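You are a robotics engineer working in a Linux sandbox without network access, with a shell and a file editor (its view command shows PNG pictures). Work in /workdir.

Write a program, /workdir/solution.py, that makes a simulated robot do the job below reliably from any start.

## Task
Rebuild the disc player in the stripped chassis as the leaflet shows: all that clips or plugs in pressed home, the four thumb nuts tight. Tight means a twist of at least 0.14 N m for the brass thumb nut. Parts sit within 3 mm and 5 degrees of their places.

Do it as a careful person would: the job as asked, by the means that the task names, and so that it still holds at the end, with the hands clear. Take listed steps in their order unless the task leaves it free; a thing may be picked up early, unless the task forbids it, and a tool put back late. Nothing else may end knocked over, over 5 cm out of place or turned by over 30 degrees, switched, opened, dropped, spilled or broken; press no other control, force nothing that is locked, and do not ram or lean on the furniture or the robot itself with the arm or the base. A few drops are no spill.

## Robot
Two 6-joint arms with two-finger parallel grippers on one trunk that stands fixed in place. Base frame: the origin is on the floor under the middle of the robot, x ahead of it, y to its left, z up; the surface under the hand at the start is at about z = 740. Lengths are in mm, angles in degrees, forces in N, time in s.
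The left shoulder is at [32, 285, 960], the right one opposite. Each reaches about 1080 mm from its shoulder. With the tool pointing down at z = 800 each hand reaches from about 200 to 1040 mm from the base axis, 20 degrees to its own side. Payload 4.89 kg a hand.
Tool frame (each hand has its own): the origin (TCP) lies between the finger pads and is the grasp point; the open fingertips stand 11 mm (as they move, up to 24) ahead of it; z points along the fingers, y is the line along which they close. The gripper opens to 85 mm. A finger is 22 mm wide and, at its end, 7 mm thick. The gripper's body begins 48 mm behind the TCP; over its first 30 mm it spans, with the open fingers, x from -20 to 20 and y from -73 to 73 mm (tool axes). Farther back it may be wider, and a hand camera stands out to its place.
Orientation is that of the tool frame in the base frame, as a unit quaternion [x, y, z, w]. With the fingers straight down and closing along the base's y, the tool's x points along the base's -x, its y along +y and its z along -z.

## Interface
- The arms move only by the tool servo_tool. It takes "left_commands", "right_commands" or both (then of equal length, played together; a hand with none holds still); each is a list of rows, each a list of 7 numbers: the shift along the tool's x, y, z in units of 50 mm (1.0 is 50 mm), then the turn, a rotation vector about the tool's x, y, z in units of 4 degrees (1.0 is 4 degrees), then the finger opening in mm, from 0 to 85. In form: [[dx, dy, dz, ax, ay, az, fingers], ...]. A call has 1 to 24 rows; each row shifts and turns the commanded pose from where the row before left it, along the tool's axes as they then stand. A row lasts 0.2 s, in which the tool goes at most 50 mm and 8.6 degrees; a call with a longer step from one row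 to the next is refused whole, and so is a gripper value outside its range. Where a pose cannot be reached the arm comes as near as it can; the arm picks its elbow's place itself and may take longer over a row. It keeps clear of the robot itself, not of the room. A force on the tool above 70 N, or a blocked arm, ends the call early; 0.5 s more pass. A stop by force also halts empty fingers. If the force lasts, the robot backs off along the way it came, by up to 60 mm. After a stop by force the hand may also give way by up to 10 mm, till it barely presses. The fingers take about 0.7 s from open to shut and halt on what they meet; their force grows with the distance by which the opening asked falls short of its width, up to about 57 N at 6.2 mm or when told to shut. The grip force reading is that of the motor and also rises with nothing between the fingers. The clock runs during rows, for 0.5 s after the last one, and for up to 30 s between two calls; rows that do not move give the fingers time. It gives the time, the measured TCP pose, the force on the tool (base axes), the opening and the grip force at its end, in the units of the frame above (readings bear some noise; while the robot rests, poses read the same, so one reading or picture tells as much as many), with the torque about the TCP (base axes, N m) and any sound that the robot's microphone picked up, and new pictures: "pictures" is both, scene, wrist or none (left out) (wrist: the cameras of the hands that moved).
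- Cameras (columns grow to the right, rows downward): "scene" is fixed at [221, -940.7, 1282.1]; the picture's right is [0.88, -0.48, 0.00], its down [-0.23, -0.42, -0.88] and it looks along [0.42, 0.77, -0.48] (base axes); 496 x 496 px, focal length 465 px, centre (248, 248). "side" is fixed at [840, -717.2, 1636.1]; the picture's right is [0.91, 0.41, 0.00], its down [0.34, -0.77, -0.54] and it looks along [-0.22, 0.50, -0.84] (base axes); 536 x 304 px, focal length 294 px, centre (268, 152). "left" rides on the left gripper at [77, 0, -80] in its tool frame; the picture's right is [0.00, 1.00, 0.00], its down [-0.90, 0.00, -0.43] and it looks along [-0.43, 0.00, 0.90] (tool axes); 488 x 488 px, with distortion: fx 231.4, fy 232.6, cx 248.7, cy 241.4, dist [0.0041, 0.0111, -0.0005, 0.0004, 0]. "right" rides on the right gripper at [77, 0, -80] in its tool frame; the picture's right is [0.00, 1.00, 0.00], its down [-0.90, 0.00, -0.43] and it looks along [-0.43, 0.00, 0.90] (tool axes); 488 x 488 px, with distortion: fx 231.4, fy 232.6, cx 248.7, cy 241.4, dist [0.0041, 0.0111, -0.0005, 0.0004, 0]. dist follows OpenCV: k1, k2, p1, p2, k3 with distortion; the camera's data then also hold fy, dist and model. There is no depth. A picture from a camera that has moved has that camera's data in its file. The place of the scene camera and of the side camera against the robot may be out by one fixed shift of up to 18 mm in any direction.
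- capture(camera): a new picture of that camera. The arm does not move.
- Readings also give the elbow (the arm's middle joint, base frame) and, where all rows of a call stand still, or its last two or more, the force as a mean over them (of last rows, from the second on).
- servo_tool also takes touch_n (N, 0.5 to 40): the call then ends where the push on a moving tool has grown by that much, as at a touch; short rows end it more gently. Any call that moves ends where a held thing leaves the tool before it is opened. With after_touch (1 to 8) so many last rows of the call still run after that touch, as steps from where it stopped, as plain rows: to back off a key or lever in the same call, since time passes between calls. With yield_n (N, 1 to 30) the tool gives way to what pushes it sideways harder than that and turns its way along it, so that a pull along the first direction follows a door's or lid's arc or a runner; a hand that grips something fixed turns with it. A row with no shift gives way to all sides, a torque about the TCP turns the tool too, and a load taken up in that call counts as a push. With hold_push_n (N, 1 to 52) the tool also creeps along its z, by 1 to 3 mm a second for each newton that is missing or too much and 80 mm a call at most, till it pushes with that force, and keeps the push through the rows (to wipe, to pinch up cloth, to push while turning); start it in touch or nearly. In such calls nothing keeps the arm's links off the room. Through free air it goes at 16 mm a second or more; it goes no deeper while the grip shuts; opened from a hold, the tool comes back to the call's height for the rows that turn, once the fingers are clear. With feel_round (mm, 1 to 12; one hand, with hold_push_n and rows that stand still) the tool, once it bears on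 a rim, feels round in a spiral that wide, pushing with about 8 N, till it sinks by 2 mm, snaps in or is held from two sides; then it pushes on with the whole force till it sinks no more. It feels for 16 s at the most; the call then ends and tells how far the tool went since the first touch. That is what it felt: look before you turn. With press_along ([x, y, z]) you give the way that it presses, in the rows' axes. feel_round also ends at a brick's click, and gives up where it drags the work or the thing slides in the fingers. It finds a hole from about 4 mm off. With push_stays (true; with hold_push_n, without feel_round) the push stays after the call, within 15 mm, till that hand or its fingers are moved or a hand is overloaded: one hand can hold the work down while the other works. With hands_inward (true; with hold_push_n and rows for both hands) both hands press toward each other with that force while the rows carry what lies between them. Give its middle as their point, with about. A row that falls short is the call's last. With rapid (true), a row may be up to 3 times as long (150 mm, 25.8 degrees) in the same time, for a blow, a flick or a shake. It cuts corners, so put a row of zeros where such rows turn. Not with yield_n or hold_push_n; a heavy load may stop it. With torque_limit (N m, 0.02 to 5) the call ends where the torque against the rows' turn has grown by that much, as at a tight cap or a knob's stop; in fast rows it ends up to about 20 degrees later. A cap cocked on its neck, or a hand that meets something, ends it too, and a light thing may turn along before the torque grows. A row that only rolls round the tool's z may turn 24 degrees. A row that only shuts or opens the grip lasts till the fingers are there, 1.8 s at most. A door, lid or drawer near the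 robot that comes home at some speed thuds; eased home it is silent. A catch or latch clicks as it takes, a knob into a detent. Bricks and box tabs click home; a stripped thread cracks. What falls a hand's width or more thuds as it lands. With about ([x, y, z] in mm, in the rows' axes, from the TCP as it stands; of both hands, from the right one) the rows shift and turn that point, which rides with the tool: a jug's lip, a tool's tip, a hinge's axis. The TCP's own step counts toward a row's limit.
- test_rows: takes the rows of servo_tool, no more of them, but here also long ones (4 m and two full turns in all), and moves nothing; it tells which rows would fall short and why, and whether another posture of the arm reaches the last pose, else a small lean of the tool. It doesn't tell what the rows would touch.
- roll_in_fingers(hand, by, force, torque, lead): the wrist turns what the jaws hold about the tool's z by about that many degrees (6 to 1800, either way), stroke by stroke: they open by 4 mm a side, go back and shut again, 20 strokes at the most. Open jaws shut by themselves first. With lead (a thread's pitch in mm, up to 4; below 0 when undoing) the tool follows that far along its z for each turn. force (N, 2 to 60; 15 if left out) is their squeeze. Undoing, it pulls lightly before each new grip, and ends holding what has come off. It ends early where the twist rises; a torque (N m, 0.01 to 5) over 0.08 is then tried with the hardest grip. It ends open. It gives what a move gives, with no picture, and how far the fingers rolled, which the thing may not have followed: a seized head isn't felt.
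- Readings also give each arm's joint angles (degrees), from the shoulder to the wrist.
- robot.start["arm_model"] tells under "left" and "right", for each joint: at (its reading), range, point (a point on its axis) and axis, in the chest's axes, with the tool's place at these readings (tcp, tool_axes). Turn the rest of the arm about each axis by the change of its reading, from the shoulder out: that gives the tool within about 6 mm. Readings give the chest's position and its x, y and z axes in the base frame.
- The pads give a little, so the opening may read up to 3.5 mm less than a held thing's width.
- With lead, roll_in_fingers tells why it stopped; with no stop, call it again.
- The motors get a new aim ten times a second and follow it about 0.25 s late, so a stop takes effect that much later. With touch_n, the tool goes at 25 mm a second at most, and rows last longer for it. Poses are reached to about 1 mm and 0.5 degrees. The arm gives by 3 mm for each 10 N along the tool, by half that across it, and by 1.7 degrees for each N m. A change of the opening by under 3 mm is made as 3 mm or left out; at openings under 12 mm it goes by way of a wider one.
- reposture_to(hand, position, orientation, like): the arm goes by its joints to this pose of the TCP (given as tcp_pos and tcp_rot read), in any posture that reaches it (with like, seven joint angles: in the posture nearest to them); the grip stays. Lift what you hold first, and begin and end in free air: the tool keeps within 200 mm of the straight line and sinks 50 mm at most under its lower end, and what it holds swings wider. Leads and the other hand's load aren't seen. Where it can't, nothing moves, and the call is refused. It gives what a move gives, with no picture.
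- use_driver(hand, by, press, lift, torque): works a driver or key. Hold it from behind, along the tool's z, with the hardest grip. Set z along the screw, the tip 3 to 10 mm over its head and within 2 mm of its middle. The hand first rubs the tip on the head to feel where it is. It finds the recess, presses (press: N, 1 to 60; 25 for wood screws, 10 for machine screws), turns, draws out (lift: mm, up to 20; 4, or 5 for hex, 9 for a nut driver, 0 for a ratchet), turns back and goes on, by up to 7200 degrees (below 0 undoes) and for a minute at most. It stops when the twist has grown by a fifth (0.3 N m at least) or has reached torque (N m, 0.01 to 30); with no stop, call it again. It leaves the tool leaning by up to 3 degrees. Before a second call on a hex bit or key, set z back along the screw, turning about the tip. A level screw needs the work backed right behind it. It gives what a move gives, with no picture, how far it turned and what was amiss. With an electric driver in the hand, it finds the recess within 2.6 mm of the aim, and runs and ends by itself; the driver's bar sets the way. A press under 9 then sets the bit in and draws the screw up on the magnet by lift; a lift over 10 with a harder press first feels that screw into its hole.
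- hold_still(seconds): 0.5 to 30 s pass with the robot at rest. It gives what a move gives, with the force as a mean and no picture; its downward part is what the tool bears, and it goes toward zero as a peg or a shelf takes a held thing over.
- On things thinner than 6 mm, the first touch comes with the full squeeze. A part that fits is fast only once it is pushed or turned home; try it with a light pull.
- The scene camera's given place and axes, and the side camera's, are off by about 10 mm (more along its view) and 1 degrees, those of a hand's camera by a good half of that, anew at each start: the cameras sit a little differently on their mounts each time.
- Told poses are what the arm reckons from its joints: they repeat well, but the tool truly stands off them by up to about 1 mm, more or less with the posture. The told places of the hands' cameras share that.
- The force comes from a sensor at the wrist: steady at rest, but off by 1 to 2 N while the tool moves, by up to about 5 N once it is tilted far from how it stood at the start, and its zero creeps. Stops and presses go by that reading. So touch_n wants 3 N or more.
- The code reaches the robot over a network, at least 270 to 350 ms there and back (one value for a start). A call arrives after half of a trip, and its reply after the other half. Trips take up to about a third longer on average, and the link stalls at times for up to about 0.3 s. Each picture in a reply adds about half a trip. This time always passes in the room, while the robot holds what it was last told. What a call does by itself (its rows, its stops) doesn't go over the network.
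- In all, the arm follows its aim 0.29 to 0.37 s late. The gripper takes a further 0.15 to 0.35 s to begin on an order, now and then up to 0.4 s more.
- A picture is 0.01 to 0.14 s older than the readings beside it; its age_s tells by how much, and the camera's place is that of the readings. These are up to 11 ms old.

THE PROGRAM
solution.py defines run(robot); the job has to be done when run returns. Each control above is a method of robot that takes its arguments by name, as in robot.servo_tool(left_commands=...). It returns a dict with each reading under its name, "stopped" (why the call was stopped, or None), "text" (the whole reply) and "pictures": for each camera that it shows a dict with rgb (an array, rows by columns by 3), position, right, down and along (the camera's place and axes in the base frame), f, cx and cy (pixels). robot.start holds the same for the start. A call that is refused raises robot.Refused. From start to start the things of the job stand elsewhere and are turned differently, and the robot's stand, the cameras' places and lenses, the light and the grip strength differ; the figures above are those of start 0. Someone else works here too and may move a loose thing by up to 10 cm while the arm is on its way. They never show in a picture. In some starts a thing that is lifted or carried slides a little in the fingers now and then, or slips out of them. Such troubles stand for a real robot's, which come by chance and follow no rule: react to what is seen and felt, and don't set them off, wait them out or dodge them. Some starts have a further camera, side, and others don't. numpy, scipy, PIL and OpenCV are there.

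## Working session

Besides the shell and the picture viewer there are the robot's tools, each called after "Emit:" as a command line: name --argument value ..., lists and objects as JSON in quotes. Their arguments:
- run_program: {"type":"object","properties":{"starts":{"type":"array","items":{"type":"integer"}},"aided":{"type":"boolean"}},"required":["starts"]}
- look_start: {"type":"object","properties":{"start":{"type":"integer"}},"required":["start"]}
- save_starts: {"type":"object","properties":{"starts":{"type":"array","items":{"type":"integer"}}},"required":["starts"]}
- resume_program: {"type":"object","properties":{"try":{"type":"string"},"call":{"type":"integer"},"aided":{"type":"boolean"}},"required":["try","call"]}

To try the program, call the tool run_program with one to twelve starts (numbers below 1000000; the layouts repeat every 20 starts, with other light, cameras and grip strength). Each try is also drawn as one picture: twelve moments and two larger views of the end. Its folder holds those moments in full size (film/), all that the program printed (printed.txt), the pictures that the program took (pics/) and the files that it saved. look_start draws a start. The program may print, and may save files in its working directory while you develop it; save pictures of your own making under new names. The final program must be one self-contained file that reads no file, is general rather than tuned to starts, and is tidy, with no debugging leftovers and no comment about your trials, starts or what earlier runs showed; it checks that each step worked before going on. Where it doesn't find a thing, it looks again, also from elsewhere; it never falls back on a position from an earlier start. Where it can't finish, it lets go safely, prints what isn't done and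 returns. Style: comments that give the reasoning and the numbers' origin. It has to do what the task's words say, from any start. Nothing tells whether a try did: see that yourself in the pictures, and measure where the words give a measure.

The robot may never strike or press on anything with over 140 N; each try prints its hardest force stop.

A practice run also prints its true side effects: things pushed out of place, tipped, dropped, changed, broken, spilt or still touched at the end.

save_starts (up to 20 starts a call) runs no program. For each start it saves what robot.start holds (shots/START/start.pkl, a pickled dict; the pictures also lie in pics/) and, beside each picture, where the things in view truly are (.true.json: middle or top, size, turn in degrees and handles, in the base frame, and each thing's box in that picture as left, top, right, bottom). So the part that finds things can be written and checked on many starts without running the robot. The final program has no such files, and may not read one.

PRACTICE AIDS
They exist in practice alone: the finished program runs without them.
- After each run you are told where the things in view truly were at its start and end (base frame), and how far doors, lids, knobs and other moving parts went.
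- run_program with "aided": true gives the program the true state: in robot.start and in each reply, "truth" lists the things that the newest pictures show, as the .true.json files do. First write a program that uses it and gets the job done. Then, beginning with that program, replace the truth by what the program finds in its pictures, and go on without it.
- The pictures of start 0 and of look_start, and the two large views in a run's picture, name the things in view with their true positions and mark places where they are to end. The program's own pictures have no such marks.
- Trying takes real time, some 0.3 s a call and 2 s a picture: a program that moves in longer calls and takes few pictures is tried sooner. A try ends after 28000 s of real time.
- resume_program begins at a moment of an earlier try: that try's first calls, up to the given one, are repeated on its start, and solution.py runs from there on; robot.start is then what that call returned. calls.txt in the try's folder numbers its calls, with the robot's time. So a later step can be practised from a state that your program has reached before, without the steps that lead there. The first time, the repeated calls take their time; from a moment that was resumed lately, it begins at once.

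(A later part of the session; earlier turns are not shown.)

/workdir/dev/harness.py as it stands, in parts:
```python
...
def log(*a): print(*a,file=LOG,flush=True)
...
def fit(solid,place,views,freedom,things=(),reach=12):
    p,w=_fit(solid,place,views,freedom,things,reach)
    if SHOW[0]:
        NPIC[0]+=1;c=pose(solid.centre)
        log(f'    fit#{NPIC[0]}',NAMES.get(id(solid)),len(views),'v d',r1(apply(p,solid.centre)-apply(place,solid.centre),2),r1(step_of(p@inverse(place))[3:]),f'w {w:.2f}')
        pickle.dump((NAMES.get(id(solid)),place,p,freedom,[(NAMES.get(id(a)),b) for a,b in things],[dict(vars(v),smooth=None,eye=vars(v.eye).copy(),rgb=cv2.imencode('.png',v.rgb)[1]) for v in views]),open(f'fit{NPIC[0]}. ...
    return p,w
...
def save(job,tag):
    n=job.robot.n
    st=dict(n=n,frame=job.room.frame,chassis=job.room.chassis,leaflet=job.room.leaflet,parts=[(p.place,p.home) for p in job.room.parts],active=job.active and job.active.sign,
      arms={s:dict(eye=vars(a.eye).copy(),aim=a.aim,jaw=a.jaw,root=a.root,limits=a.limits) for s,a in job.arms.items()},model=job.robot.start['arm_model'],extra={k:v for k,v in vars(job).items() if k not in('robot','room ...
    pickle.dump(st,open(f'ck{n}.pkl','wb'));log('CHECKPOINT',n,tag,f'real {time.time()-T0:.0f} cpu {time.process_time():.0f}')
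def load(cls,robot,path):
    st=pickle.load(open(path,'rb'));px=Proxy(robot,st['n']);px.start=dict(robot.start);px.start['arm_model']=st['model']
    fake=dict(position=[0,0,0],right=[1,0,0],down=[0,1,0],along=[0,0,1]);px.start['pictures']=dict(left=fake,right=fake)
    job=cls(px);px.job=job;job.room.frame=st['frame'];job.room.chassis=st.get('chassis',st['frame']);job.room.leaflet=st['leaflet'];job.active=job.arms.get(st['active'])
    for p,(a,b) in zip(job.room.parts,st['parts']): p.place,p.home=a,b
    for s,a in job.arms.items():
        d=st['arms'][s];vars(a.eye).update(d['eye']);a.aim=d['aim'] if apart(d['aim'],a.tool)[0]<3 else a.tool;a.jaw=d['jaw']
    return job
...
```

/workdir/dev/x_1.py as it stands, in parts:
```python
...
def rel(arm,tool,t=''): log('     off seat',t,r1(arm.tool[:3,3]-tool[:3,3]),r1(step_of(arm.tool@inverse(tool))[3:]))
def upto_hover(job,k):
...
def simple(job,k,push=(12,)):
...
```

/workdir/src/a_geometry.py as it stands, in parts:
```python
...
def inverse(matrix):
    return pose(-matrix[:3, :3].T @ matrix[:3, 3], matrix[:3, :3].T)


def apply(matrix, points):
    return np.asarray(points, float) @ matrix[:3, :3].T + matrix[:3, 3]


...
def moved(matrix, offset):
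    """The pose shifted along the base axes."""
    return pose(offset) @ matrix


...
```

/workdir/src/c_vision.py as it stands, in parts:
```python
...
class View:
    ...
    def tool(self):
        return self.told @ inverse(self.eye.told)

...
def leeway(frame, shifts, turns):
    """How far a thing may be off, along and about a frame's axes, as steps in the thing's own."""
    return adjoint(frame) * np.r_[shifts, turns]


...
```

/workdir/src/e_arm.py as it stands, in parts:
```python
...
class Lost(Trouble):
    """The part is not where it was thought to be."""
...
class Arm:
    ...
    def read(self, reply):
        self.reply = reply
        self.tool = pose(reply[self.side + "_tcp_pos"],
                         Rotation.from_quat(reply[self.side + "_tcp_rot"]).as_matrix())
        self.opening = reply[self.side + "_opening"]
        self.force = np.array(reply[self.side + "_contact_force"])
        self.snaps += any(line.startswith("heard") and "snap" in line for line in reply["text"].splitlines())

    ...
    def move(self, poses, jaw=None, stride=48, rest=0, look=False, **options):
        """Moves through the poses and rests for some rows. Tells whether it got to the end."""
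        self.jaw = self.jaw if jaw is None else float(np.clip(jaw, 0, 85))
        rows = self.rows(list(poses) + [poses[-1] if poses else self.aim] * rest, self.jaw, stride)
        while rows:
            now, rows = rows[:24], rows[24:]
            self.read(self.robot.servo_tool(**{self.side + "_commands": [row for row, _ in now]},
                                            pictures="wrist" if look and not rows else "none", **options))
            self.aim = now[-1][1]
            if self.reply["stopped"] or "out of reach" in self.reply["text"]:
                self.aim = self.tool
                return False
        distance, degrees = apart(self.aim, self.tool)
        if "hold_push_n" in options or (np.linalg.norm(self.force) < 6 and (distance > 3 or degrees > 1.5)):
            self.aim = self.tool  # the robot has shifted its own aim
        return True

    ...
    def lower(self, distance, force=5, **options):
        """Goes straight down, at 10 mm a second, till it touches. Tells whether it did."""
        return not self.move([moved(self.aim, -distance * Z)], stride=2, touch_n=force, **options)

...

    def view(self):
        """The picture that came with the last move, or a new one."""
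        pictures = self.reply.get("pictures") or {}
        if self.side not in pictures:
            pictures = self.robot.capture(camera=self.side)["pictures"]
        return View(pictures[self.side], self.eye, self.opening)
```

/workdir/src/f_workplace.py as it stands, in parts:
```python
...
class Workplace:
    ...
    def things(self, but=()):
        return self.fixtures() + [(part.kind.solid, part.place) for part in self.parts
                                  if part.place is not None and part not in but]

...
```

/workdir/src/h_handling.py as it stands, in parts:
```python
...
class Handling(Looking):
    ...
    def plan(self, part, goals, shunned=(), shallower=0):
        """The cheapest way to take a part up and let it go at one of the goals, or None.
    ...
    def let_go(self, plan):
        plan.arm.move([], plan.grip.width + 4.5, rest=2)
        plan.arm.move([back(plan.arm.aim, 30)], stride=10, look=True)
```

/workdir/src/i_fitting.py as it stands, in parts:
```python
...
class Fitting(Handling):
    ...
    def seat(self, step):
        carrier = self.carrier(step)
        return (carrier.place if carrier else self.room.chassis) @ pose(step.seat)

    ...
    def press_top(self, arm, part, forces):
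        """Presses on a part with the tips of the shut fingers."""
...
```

Emit:
resume_program --try "018_start11" --call 220

```text
start 11: the program ran to its end; ended at 894 s after 74 calls; force stops 0; side effects: none; picture: runs/019_start11/film.png
truly, at the start (base frame, mm): stripped player chassis middle [677.0, 75.0, 777.0], turned -90.0 degrees; mains switch block middle [802.0, 466.0, 762.0], turned -142.0 degrees; blue rubber damper middle [622.0, 473.0, 754.0], turned -70.0 degrees; blue rubber damper middle [629.0, 508.0, 754.0], turned -104.0 degrees; blue rubber damper middle [694.0, 524.0, 749.0], turned 161.0 degrees; blue rubber damper middle [802.0, 527.0, 747.0], turned -1.0 degrees; black disc drive middle [605.0, 363.0, 764.0], turned 104.0 degrees; blue display board middle [889.0, -353.0, 752.0], turned 50.0 degrees; black front panel middle [834.0, 115.0, 771.0], turned -90.0 degrees; brown mains board middle [784.0, 365.0, 762.0], turned 0.0 degrees; green decoder board middle [650.0, -187.0, 762.0], turned -90.0 degrees; white ceramic fuse middle [876.0, 475.0, 751.0], turned 44.0 degrees; finned cooler middle [717.0, -281.0, 758.0], turned -6.0 degrees; tuner module middle [766.0, -237.0, 766.0], turned -90.0 degrees; brass thumb nut middle [629.0, -266.0, 754.0], turned -15.0 degrees; brass thumb nut middle [568.0, -326.0, 754.0], turned -150.0 degrees
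truly, at the end (base frame, mm): stripped player chassis middle [678.0, 75.0, 777.0], turned -90.0 degrees; mains switch block middle [770.0, 213.0, 791.0], turned -90.0 degrees; blue rubber damper middle [630.0, 140.0, 769.0], turned 55.0 degrees; blue rubber damper middle [630.0, 27.0, 769.0], turned -82.0 degrees; black disc drive middle [686.0, 83.0, 791.0], turned -90.0 degrees; blue display board middle [892.0, -353.0, 752.0], turned 51.0 degrees; black front panel middle [835.0, 115.0, 771.0], turned -90.0 degrees; brown mains board middle [686.0, 213.0, 785.0], turned -90.0 degrees; green decoder board middle [693.0, -53.0, 785.0], turned -90.0 degrees; white ceramic fuse middle [646.0, 213.0, 782.0], turned -90.0 degrees; finned cooler middle [652.0, -51.0, 786.0], turned -90.0 degrees; tuner module middle [701.0, -84.0, 790.0], turned -90.0 degrees; brass thumb nut middle [630.0, -266.0, 754.0], turned -15.0 degrees; brass thumb nut middle [569.0, -326.0, 754.0], turned -150.0 degrees; brass thumb nut middle [788.0, -183.0, 754.0], turned -168.0 degrees; brass thumb nut middle [742.0, 139.0, 788.0], turned -147.0 degrees
```

```bash
cd /workdir; grep -v "^    [a-z].* \(True\|False\)$" runs/019_start11/log.txt | cut -c1-330 | head -150
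```

```text
CHECKPOINT 220 9 real 85 cpu 1
plan damper 7.14 left 28 grip 5 mat t 0.4
  221 t544 l 17r j85  @ [125.6,508.8,78.5] F [0.2,0.3,0.0] M [-0.05,0.01,0.01] o 84.8 0.1 
    fit#1 DAMPER 2 v d [0.07,0.08,-0.29] [-1.6,0.0,-0.4] w 0.40
    fit#2 DAMPER 2 v d [0.0,-0.08,0.06] [0.4,-0.0,-0.1] w 0.40
  223 t548 l 3r j28  @ [124.9,452.8,45.3] F [0.6,0.4,-0.3] M [-0.05,0.07,0.03] o 28.3 0.0 
  224 t550 l 5r j28 {'touch_n': 6} @ [124.6,452.7,19.9] F [0.6,-0.2,-0.1] M [0.01,0.07,0.01] o 28.3 0.0 
  225 t553 l 3r j0  @ [124.6,452.7,20.0] F [0.8,0.1,0.2] M [-0.03,0.09,0.02] o 12.0 49.4 
  228 t561 l 11r j0 {'touch_n': 4} @ [65.7,390.3,28.0] F [0.3,0.9,1.2] M [-0.11,0.01,0.01] o 12.0 49.8 r11 TOUCH
  229 t562 l 2r j20  @ [65.7,390.3,27.9] F [0.2,0.6,0.2] M [-0.09,0.02,0.0] o 20.7 0.0 
plan damper 2.56 left 28 grip 7 mat t 0.3
  231 t568 l 12r j85  @ [81.0,463.0,61.6] F [1.6,1.6,2.5] M [-0.01,-0.03,0.06] o 85.1 0.0 
    fit#3 DAMPER 2 v d [-0.81,0.03,-0.47] [-0.4,0.7,-1.3] w 0.38
    fit#4 DAMPER 2 v d [-0.04,-0.07,-0.25] [-0.0,0.1,-0.2] w 0.39
  233 t572 l 3r j28  @ [92.7,405.3,42.9] F [1.9,2.2,2.8] M [-0.07,-0.06,0.14] o 28.0 0.1 
  234 t574 l 5r j28 {'touch_n': 6} @ [77.8,397.4,25.5] F [1.7,1.7,2.8] M [0.0,-0.08,0.08] o 28.0 0.1 
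  235 t576 l 3r j0  @ [77.9,397.3,25.9] F [2.3,1.0,4.2] M [-0.07,-0.05,0.11] o 12.0 49.8 
  239 t589 l 10r j0 {'touch_n': 4} @ [46.2,389.6,25.6] F [-1.4,0.1,-1.4] M [-0.05,-0.34,0.01] o 12.0 50.2 r10 TOUCH
  240 t591 l 2r j20  @ [46.2,389.5,25.6] F [-1.6,0.3,-1.7] M [-0.06,-0.34,-0.03] o 20.7 0.1 
plan damper 0.96 left 28 grip 0 seat t 0.6
  242 t598 l 17r j85  @ [122.7,406.2,82.2] F [0.4,0.2,-0.3] M [-0.05,0.03,0.02] o 85.1 0.1 
    fit#5 DAMPER 2 v d [-1.39,-0.42,-0.48] [1.8,-1.8,-0.0] w 0.58
    fit#6 DAMPER 2 v d [0.03,0.02,-0.09] [0.3,-0.2,0.0] w 0.59
  244 t602 l 3r j28  @ [63.7,390.0,51.4] F [0.7,0.6,-0.1] M [-0.06,0.08,0.01] o 27.7 0.1 
  245 t604 l 5r j28 {'touch_n': 6} @ [64.1,390.1,26.4] F [0.4,0.3,0.0] M [-0.04,0.06,0.01] o 27.7 0.1 
  246 t606 l 3r j0  @ [64.1,390.1,26.5] F [0.3,0.2,0.3] M [-0.04,0.04,0.01] o 12.9 49.8 
    fit#7 DAMPER 1 v d [0.18,0.01,0.02] [-0.0,0.2,-0.0] w 0.24
    fit#8 CHASSIS 1 v d [0.17,-0.2,-0.14] [0.0,-0.0,-0.0] w 0.48
     off seat  [0.2,0.3,31.2] [-0.1,0.2,0.0]
  251 t620 l 18r j0 {'touch_n': 5} @ [-45.9,-47.4,41.6] F [1.0,0.3,0.3] M [-0.06,0.11,0.02] o 15.7 50.0 r18 TOUCH
     off seat sunk [0.5,0.1,-0.5] [-0.2,-0.1,-0.0]
  252 t622 l 4r j0 {'hold_push_n': 8} @ [-45.9,-47.5,41.6] F [-1.4,1.9,8.6] M [-0.04,0.22,0.0] o 15.7 49.9 
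     off seat pushed [0.5,0.0,-0.5] [-0.2,-0.0,-0.0]
  253 t625 l 2r j20  @ [-45.9,-47.5,41.6] F [0.7,0.4,0.0] M [-0.07,0.08,0.01] o 20.4 0.1 
    fit#9 DAMPER 1 v d [0.47,-0.06,-1.05] [-0.1,-0.4,0.0] w 0.64
CHECKPOINT 254 10 real 199 cpu 3
plan drive 1.66 left 40.3 grip 11 seat t 0.2
  255 t633 l 24r j85  @ [-73.5,347.8,96.2] F [0.7,0.4,-0.1] M [-0.07,0.1,0.02] o 85.1 0.0 
    fit#10 DRIVE 2 v d [0.98,0.27,-0.06] [-0.2,0.3,0.0] w 0.59
    fit#11 DRIVE 2 v d [0.01,0.0,-0.0] [-0.0,0.0,0.0] w 0.59
  258 t639 l 3r j40  @ [-72.5,288.2,65.1] F [0.4,0.3,-0.4] M [-0.05,0.05,0.0] o 40.3 0.0 
  259 t641 l 5r j40 {'touch_n': 6} @ [-72.2,288.2,40.7] F [0.2,0.4,-0.6] M [-0.07,0.01,0.01] o 40.3 0.1 
  261 t644 l 3r j0  @ [-72.3,288.0,39.7] F [-0.3,-0.1,1.2] M [0.06,0.21,0.1] o 27.7 49.3 
    fit#12 DRIVE 1 v d [-0.05,0.04,0.16] [-0.5,0.2,-0.1] w 0.49
    fit#13 CHASSIS 1 v d [-0.55,-0.17,-0.09] [-0.0,-0.0,0.1] w 0.56
     off seat  [0.7,-0.4,19.1] [0.3,-0.1,0.2]
  271 t670 l 12r j0 {'touch_n': 5} @ [9.3,8.6,66.7] F [0.3,0.4,-1.6] M [-0.12,0.04,0.01] o 27.7 49.4 r12 TOUCH
     off seat sunk [0.4,-0.0,0.2] [0.2,0.0,0.2]
  272 t672 l 4r j0 {'hold_push_n': 10} @ [9.5,8.6,66.5] F [-5.4,2.4,9.7] M [-0.11,-0.23,0.07] o 27.7 49.6 
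  273 t674 l 4r j0 {'hold_push_n': 20} @ [9.6,8.6,66.4] F [-4.0,2.5,18.4] M [0.02,0.44,0.04] o 27.7 50.0 
     off seat pushed [0.7,-0.0,-0.1] [0.3,-0.2,0.2]
  274 t676 l 2r j33  @ [9.7,8.7,66.4] F [0.1,0.8,-0.1] M [-0.1,-0.01,0.01] o 32.5 0.0 
    fit#14 DRIVE 1 v d [0.66,0.18,0.04] [-0.1,0.0,-0.1] w 0.52
CHECKPOINT 275 nut real 273 cpu 4
plan thumb nut 1.03 right 31.2 grip 0 seat t 1.1
  278 t690 r 13r j85  @ [75.6,-414.0,86.3] F [-0.2,-0.3,-0.4] M [0.05,-0.03,0.02] o 85.1 0.1 
    fit#15 NUT 2 v d [0.95,0.03,-0.14] [-0.1,-1.5,-0.0] w 0.61
    fit#16 NUT 2 v d [0.04,0.01,-0.06] [-0.0,-0.3,-0.0] w 0.61
  280 t694 r 3r j31  @ [16.5,-412.6,56.6] F [-0.5,-0.1,-0.1] M [0.0,-0.09,0.01] o 30.8 0.0 
  281 t696 r 5r j31 {'touch_n': 6} @ [16.7,-412.9,31.3] F [-0.3,-0.2,0.5] M [-0.01,-0.07,0.02] o 30.8 0.1 
  283 t700 r 3r j0  @ [17.0,-411.9,32.4] F [0.1,-0.4,0.1] M [0.05,-0.03,-0.01] o 18.5 50.1 
    fit#17 NUT 1 v d [0.74,0.37,0.16] [0.0,-0.0,0.0] w 0.67
    fit#18 CHASSIS 1 v d [0.5,0.08,0.28] [0.0,-0.0,-0.0] w 0.55
     off seat  [-0.2,-0.3,13.2] [0.1,0.1,0.0]
CHECKPOINT 289 over stud real 308 cpu 6
  290 t713 r 4r j0 {'touch_n': 4} @ [65.0,63.7,72.3] F [0.1,0.0,0.5] M [0.03,-0.03,0.0] o 18.5 50.2 
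     off seat  [0.4,-0.4,5.3] [0.1,0.1,0.0]
  291 t743 r roll_in_fingers {'by': 360, 'force': 15, 'torque': 0.18, 'lead': 0.8} @ [64.2,63.7,70.3] F [-0.4,-0.2,0.0] M [0.0,-0.05,0.0] o 28.3 0.1 fingers rolled: 360.0 | strokes: 4
     off seat  [-0.4,-0.4,3.3] [0.5,-0.3,-0.3]
t: 742.6
left_tcp_pos: [399.8, 329.6, 1001.2]
left_tcp_rot: [0.002, 1.0, -0.002, -0.001]
left_contact_force: [1.0, 0.8, -1.1]
left_mean force: [1.05, 0.81, -0.83]
left_moment: [-0.13, 0.12, 0.0]
left_opening: 32.5
left_finger_force: 0.1
left_joint angles: [-7.7, -20.6, 0.0, 127.6, 106.8, 89.8, -7.8]
left_elbow: [-87.0, 392.9, 1358.1]
right_tcp_pos: [741.2, 138.5, 817.9]
right_tcp_rot: [-0.252, 0.968, 0.005, 0.004]
right_contact_force: [-0.4, -0.2, 0.0]
right_mean force: [-0.39, 0.04, 0.29]
right_moment: [0.0, -0.05, 0.0]
right_opening: 28.3
right_finger_force: 0.1
right_joint angles: [30.5, 64.8, 0.0, 37.4, 102.7, 89.5, 1.2]
right_elbow: [387.9, -219.0, 1140.9]
chest position: [-0.2, -0.1, 960.1]
chest axes: [[1.0, 0.0, 0.0], [0.0, 1.0, 0.0], [0.0, 0.0, 1.0]]
stops so far: 1, the hardest at 81 N
fingers rolled: 360.0
strokes: 4
  292 t810 r roll_in_fingers {'by': 1800, 'force': 15, 'torque': 0.18, 'lead': 0.8} @ [64.9,64.6,68.3] F [-0.4,-0.8,-0.3] M [0.1,-0.06,0.01] o 28.3 0.1 fingers rolled: 1050.0 | strokes: 7
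     off seat  [0.3,0.5,1.3] [0.6,0.9,-149.8]
t: 810.1
left_tcp_pos: [399.8, 329.6, 1001.2]
left_tcp_rot: [0.002, 1.0, -0.002, -0.001]
left_contact_force: [1.0, 0.9, -0.8]
left_mean force: [1.13, 0.78, -0.83]
left_moment: [-0.13, 0.12, 0.0]
left_opening: 32.5
left_finger_force: 0.2
left_joint angles: [-7.7, -20.6, 0.0, 127.6, 106.8, 89.8, -7.8]
left_elbow: [-87.0, 392.9, 1358.1]
right_tcp_pos: [741.9, 139.4, 815.9]
right_tcp_rot: [0.868, 0.497, 0.005, -0.003]
right_contact_force: [-0.4, -0.8, -0.3]
right_mean force: [-0.46, -1.0, -0.25]
right_moment: [0.1, -0.06, 0.01]
right_opening: 28.3
right_finger_force: 0.1
right_joint angles: [30.5, 65.1, 0.0, 36.9, 102.6, 89.7, 150.9]
right_elbow: [389.0, -218.1, 1139.0]
chest position: [-0.2, -0.1, 960.1]
chest axes: [[1.0, 0.0, 0.0], [0.0, 1.0, 0.0], [0.0, 0.0, 1.0]]
stops so far: 1, the hardest at 81 N
fingers rolled: 1050.0
strokes: 7
  293 t880 r roll_in_fingers {'by': 1800, 'force': 15, 'torque': 0.18, 'lead': 0.8} @ [64.3,64.5,66.6] F [-0.2,-0.3,0.1] M [0.05,-0.04,0.01] o 28.3 0.1 fingers rolled: 842.0 | strokes: 7 | stopped: the twist at the wrist rose to the torque asked for
     off seat  [-0.3,0.4,-0.4] [0.8,0.4,-71.4]
t: 880.4
left_tcp_pos: [399.8, 329.6, 1001.2]
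left_tcp_rot: [0.002, 1.0, -0.002, -0.001]
left_contact_force: [0.8, 0.7, -0.6]
left_mean force: [0.77, 0.65, -0.78]
left_moment: [-0.1, 0.11, 0.01]
left_opening: 32.5
left_finger_force: 0.1
left_joint angles: [-7.7, -20.6, 0.0, 127.6, 106.8, 89.8, -7.8]
left_elbow: [-87.0, 392.9, 1358.1]
right_tcp_pos: [741.3, 139.3, 814.2]
right_tcp_rot: [0.358, 0.934, 0.008, 0.0]
right_contact_force: [-0.2, -0.3, 0.1]
right_mean force: [-0.23, -0.58, 0.03]
right_moment: [0.05, -0.04, 0.01]
right_opening: 28.3
right_finger_force: 0.1
right_joint angles: [30.5, 64.9, 0.0, 37.6, 103.3, 89.5, 72.5]
right_elbow: [388.0, -219.1, 1139.9]
chest position: [-0.2, -0.1, 960.1]
chest axes: [[1.0, 0.0, 0.0], [0.0, 1.0, 0.0], [0.0, 0.0, 1.0]]
stops so far: 1, the hardest at 81 N
fingers rolled: 842.0
strokes: 7
stopped: the twist at the wrist rose to the torque asked for
  294 t893 r roll_in_fingers {'by': 1800, 'force': 15, 'torque': 0.18, 'lead': 0.8} @ [64.2,64.6,66.6] F [-0.3,-0.7,-0.2] M [0.08,-0.05,0.0] o 28.3 0.1 fingers rolled: 0.0 | strokes: 2 | stopped: the twist at the wrist rose to the torque asked for
     off seat  [-0.4,0.5,-0.4] [0.7,0.4,-71.6]
t: 893.4
left_tcp_pos: [399.8, 329.6, 1001.2]
```

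```bash
cd /workdir
python - <<'EOF'
p='src/e_arm.py';s=open(p).read()
s=s.replace('''            if self.reply["stopped"] or "out of reach" in self.reply["text"]:
                self.aim = self.tool
                return False''','''            if self.reply["stopped"] or "out of reach" in self.reply["text"]:
                self.aim = self.tool
                if "left the tool" in (self.reply["stopped"] or ""):
                    raise Lost("it slipped out of the fingers")
                return False''')
s=s.replace('''    def view(self):''','''    def roll(self, degrees, torque, lead):
        """Screws on what the fingers hold, and leaves them open. Tells whether it came tight."""
        self.read(self.robot.roll_in_fingers(hand=self.side, by=degrees, torque=torque, lead=lead))
        self.aim, self.jaw = self.tool, self.opening
        return "rose to the torque" in self.reply["text"]

    def view(self):''')
open(p,'w').write(s)
EOF
cat > dev/x_2.py <<'EOF'
exec(open('/workdir/dev/x_1.py').read())
def run(robot):
    job=load(Job,robot,'/workdir/runs/019_start11/ck294.pkl');SHOW[0]=1
    try:
        arm=job.arms[-1];P=job.room.parts
        p=min(P[11:15],key=lambda p:np.linalg.norm(apply(inverse(job.room.frame),p.place[:3,3])[:2]-(17,-412)));p.place=job.seat(STEPS[11]);p.home=True
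        arm.move([moved(arm.aim,30*Z)],28)
        simple(job,15,(10,16,22,28,34))
        save(job,16);part,plan,arm,seated=upto_hover(job,16);K=part.kind
        save(job,'display hover')
        arm.lower(arm.tool[2,3]-seated[2,3]-plan.grip.short+2);rel(arm,seated)
        job.let_go(plan);part.place=job.seat(STEPS[16]);part.home=True
        fit(K.solid,part.place,[arm.view()],leeway(LEVEL,(1,1,5),(2,2,1)),job.room.things(but=[part])[1:],20)
        log('top',job.press_top(arm,part,range(8,33,6)))
        save(job,17);part,plan,arm,seated=upto_hover(job,17);K=part.kind
        save(job,'panel hover')
        arm.lower(arm.tool[2,3]-seated[2,3]+2);rel(arm,seated);arm.view()
    except Exception: log(traceback.format_exc())
    save(job,'end')
EOF
ls runs/019_start11/*.pkl | grep ck
```

```text
runs/019_start11/ck220.pkl
runs/019_start11/ck254.pkl
runs/019_start11/ck275.pkl
runs/019_start11/ck289.pkl
runs/019_start11/ck294.pkl
```

Emit:
resume_program --try "019_start11" --call 294

```text
start 11: the program ran to its end; ended at 1021 s after 57 calls; force stops 0; side effects: dp front is still touched; picture: runs/020_start11/film.png
truly, at the start (base frame, mm): stripped player chassis middle [677.0, 75.0, 777.0], turned -90.0 degrees; mains switch block middle [802.0, 466.0, 762.0], turned -142.0 degrees; blue rubber damper middle [622.0, 473.0, 754.0], turned -70.0 degrees; blue rubber damper middle [629.0, 508.0, 754.0], turned -104.0 degrees; blue rubber damper middle [694.0, 524.0, 749.0], turned 161.0 degrees; blue rubber damper middle [802.0, 527.0, 747.0], turned -1.0 degrees; black disc drive middle [605.0, 363.0, 764.0], turned 104.0 degrees; blue display board middle [889.0, -353.0, 752.0], turned 50.0 degrees; black front panel middle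 [834.0, 115.0, 771.0], turned -90.0 degrees; brown mains board middle [784.0, 365.0, 762.0], turned 0.0 degrees; green decoder board middle [650.0, -187.0, 762.0], turned -90.0 degrees; white ceramic fuse middle [876.0, 475.0, 751.0], turned 44.0 degrees; finned cooler middle [717.0, -281.0, 758.0], turned -6.0 degrees; tuner module middle [766.0, -237.0, 766.0], turned -90.0 degrees; brass thumb nut middle [629.0, -266.0, 754.0], turned -15.0 degrees; brass thumb nut middle [568.0, -326.0, 754.0], turned -150.0 degrees
truly, at the end (base frame, mm): stripped player chassis middle [678.0, 75.0, 777.0], turned -90.0 degrees; mains switch block middle [770.0, 213.0, 791.0], turned -90.0 degrees; blue rubber damper middle [742.0, 27.0, 769.0], turned -83.0 degrees; blue rubber damper middle [630.0, 27.0, 769.0], turned -82.0 degrees; black disc drive middle [686.0, 83.0, 791.0], turned -90.0 degrees; blue display board middle [604.0, -41.0, 781.0], turned -90.0 degrees; black front panel middle [587.0, 75.0, 786.0], turned -90.0 degrees; brown mains board middle [686.0, 213.0, 785.0], turned -90.0 degrees; green decoder board middle [693.0, -53.0, 785.0], turned -90.0 degrees; finned cooler middle [652.0, -51.0, 786.0], turned -90.0 degrees; tuner module middle [701.0, -84.0, 790.0], turned -90.0 degrees; brass thumb nut middle [630.0, -266.0, 754.0], turned -15.0 degrees; brass thumb nut middle [569.0, -326.0, 754.0], turned -150.0 degrees; brass thumb nut middle [788.0, -183.0, 754.0], turned -168.0 degrees; brass thumb nut middle [742.0, 139.0, 788.0], turned -147.0 degrees; grey clamp bridge middle [686.0, 83.0, 806.0], turned -90.0 degrees
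```

```bash
cd /workdir; cut -c1-250 runs/020_start11/log.txt | head -120
```

```text
  295 t895 r 1r j28  @ [64.3,64.5,97.1] F [-0.4,-0.4,-0.5] M [0.04,-0.04,-0.03] o 28.3 0.0 
CHECKPOINT 295 15 real 646 cpu 1
plan clamp bridge 1.43 right 43.8 grip 0 seat t 0.3
  296 t901 r 24r j85  @ [163.7,-180.3,103.3] F [-0.1,-0.1,-0.5] M [0.0,0.0,0.0] o 85.1 0.0 
    fit#1 BRIDGE 2 v d [0.61,0.34,0.38] [-0.2,0.4,-0.1] w 0.40
    fit#2 BRIDGE 2 v d [0.0,-0.0,0.02] [-0.0,0.1,0.0] w 0.40
  299 t907 r 3r j44  @ [163.9,-239.6,53.7] F [-0.4,-0.8,-0.2] M [0.09,-0.06,0.02] o 44.5 0.1 
  300 t909 r 6r j44 {'touch_n': 6} @ [164.0,-239.5,29.4] F [-0.4,-0.4,0.3] M [0.04,-0.06,0.0] o 44.5 0.1 
  301 t912 r 3r j0  @ [163.9,-239.5,29.4] F [0.1,-0.6,0.9] M [0.08,0.04,-0.02] o 31.9 49.8 
    fit#3 BRIDGE 1 v d [0.04,0.18,0.25] [-0.0,-0.0,-0.0] w 0.37
    fit#4 CHASSIS 1 v d [-0.53,0.07,-0.29] [-0.0,-0.0,0.0] w 0.55
    fit#5 DRIVE 1 v d [0.51,-0.07,-0.21] [0.0,0.0,0.0] w 0.45
     off seat  [0.3,0.3,10.1] [0.3,-0.1,-0.1]
  305 t921 r 8r j0 {'touch_n': 5} @ [9.5,8.7,81.8] F [0.0,-0.6,1.3] M [0.05,0.04,0.03] o 31.9 49.9 r8 TOUCH
     off seat sunk [0.2,0.2,2.8] [0.1,0.3,-0.1]
  306 t923 r 4r j0 {'hold_push_n': 10} @ [9.6,8.6,80.9] F [-0.8,-1.5,9.7] M [-0.02,0.33,0.05] o 31.9 49.7 
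  307 t925 r 4r j0 {'hold_push_n': 16} @ [9.8,8.8,80.7] F [-2.1,-2.7,15.7] M [0.02,0.38,0.06] o 31.9 49.7 
  308 t927 r 4r j0 {'hold_push_n': 22} @ [9.6,8.6,79.6] F [-2.7,-3.9,21.3] M [0.07,0.53,0.03] o 31.9 49.6 heard: snap
     off seat pushed [0.3,0.1,0.6] [0.1,0.4,-0.3]
  309 t929 r 2r j36  @ [9.7,8.7,79.7] F [0.0,-0.7,0.1] M [0.09,-0.01,0.03] o 36.4 0.1 
    fit#6 BRIDGE 1 v d [0.06,0.33,0.59] [-0.0,0.2,-0.1] w 0.45
CHECKPOINT 310 16 real 700 cpu 2
plan display 3.86 right 83.6 grip 1 seat t 0.0
  311 t936 r 17r j85  @ [153.5,-442.2,65.5] F [-0.4,-1.4,0.2] M [0.11,-0.08,0.09] o 85.1 0.1 
    fit#7 DISPLAY 2 v d [2.41,0.09,0.08] [0.2,0.1,1.4] w 0.49
    fit#8 DISPLAY 2 v d [0.01,0.0,0.01] [0.0,0.0,0.0] w 0.49
  313 t939 r 3r j84  @ [201.6,-411.9,40.7] F [-0.9,-1.0,0.5] M [0.1,-0.12,0.09] o 85.1 0.0 
  314 t941 r 5r j84 {'touch_n': 6} @ [212.4,-422.5,21.7] F [-0.5,-1.0,0.2] M [0.1,-0.08,0.05] o 85.1 0.0 
  316 t945 r 3r j0  @ [211.9,-423.3,20.9] F [-1.1,-1.0,0.1] M [0.07,-0.16,0.11] o 72.0 49.7 
    fit#9 DISPLAY 1 v d [-0.07,-0.06,0.0] [-0.1,1.2,0.0] w 0.50
    fit#10 CHASSIS 1 v d [1.35,-0.94,0.29] [-0.0,0.0,0.2] w 0.40
     off seat  [-0.1,0.3,23.0] [0.1,-0.1,0.0]
CHECKPOINT 322 display hover real 726 cpu 2
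  323 t962 r 8r j0 {'touch_n': 5} @ [-89.0,-116.6,48.3] F [-0.2,-0.9,0.2] M [0.04,-0.02,0.08] o 72.0 49.2 
     off seat  [-0.1,0.2,7.9] [0.1,-0.1,0.0]
  324 t964 r 2r j76  @ [-89.0,-116.6,48.2] F [-0.7,-1.0,0.4] M [0.03,-0.05,0.07] o 76.7 0.0 
    fit#11 DISPLAY 1 v d [-0.22,0.23,-0.39] [0.0,-1.5,-0.2] w 0.46
  326 t970 r 15r j0  @ [-67.3,-117.2,91.6] F [0.1,-0.5,0.0] M [0.07,0.0,0.02] o 0.0 40.0 
  328 t974 r 5r j0 {'touch_n': 5} @ [-66.9,-117.2,75.3] F [0.3,-1.5,0.9] M [0.19,0.04,0.03] o 0.0 39.8 r5 TOUCH
  329 t975 r 4r j0 {'hold_push_n': 8} @ [-66.6,-117.1,75.1] F [0.2,-3.0,8.7] M [0.12,0.06,0.04] o 0.0 40.0 
  330 t977 r 4r j0 {'hold_push_n': 14} @ [-66.4,-117.1,75.2] F [0.1,-0.9,12.7] M [0.15,0.03,0.03] o 0.0 39.7 
  331 t979 r 4r j0 {'hold_push_n': 20} @ [-65.7,-117.0,75.0] F [-1.2,-1.8,21.1] M [0.09,0.06,0.04] o 0.0 39.7 
  332 t981 r 4r j0 {'hold_push_n': 26} @ [-65.6,-116.9,74.9] F [-3.0,-2.7,27.7] M [0.06,0.12,0.03] o 0.0 39.8 
  333 t983 r 4r j0 {'hold_push_n': 32} @ [-65.5,-116.9,74.8] F [-3.8,-3.4,32.0] M [0.08,0.15,0.03] o 0.0 40.0 
top -0.744145506873906
CHECKPOINT 334 17 real 777 cpu 2
plan front panel 1.46 left 22 grip 0 seat t 0.0
  336 t992 l 16r j85  @ [155.5,-22.2,110.5] F [0.6,0.6,-0.4] M [-0.11,0.08,0.02] o 85.1 0.0 
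    fit#12 PANEL 2 v d [0.36,0.25,0.55] [0.2,0.0,-0.0] w 0.54
    fit#13 PANEL 2 v d [0.02,0.16,0.37] [0.1,-0.0,0.0] w 0.54
  338 t996 l 3r j22  @ [156.4,38.7,81.4] F [0.5,0.0,-0.2] M [0.0,0.06,0.02] o 22.4 0.0 
  339 t998 l 5r j22 {'touch_n': 6} @ [156.6,38.5,56.2] F [0.8,0.8,-0.2] M [-0.14,0.11,0.02] o 22.4 0.1 
  341 t1002 l 3r j0  @ [156.9,39.5,55.9] F [0.7,0.1,-0.2] M [-0.02,0.09,-0.01] o 10.1 49.8 
    fit#14 PANEL 1 v d [-0.11,-0.03,-0.02] [-0.2,-0.0,0.1] w 0.67
    fit#15 CHASSIS 1 v d [-1.18,0.64,-0.04] [0.0,-0.0,-0.1] w 0.51
     off seat  [-0.5,0.1,46.3] [-0.2,-0.0,0.0]
CHECKPOINT 348 panel hover real 814 cpu 3
  349 t1019 l 24r j0 {'touch_n': 5} @ [-90.0,-0.7,71.1] F [0.8,0.4,-1.0] M [-0.08,0.1,0.02] o 10.1 50.0 
  350 t1021 l 1r j0 {'touch_n': 5} @ [-89.9,-0.7,70.9] F [0.8,0.5,2.5] M [-0.11,0.11,0.03] o 10.1 50.0 
     off seat  [0.0,0.3,0.7] [-0.2,-0.0,0.0]
CHECKPOINT 351 end real 827 cpu 3
```

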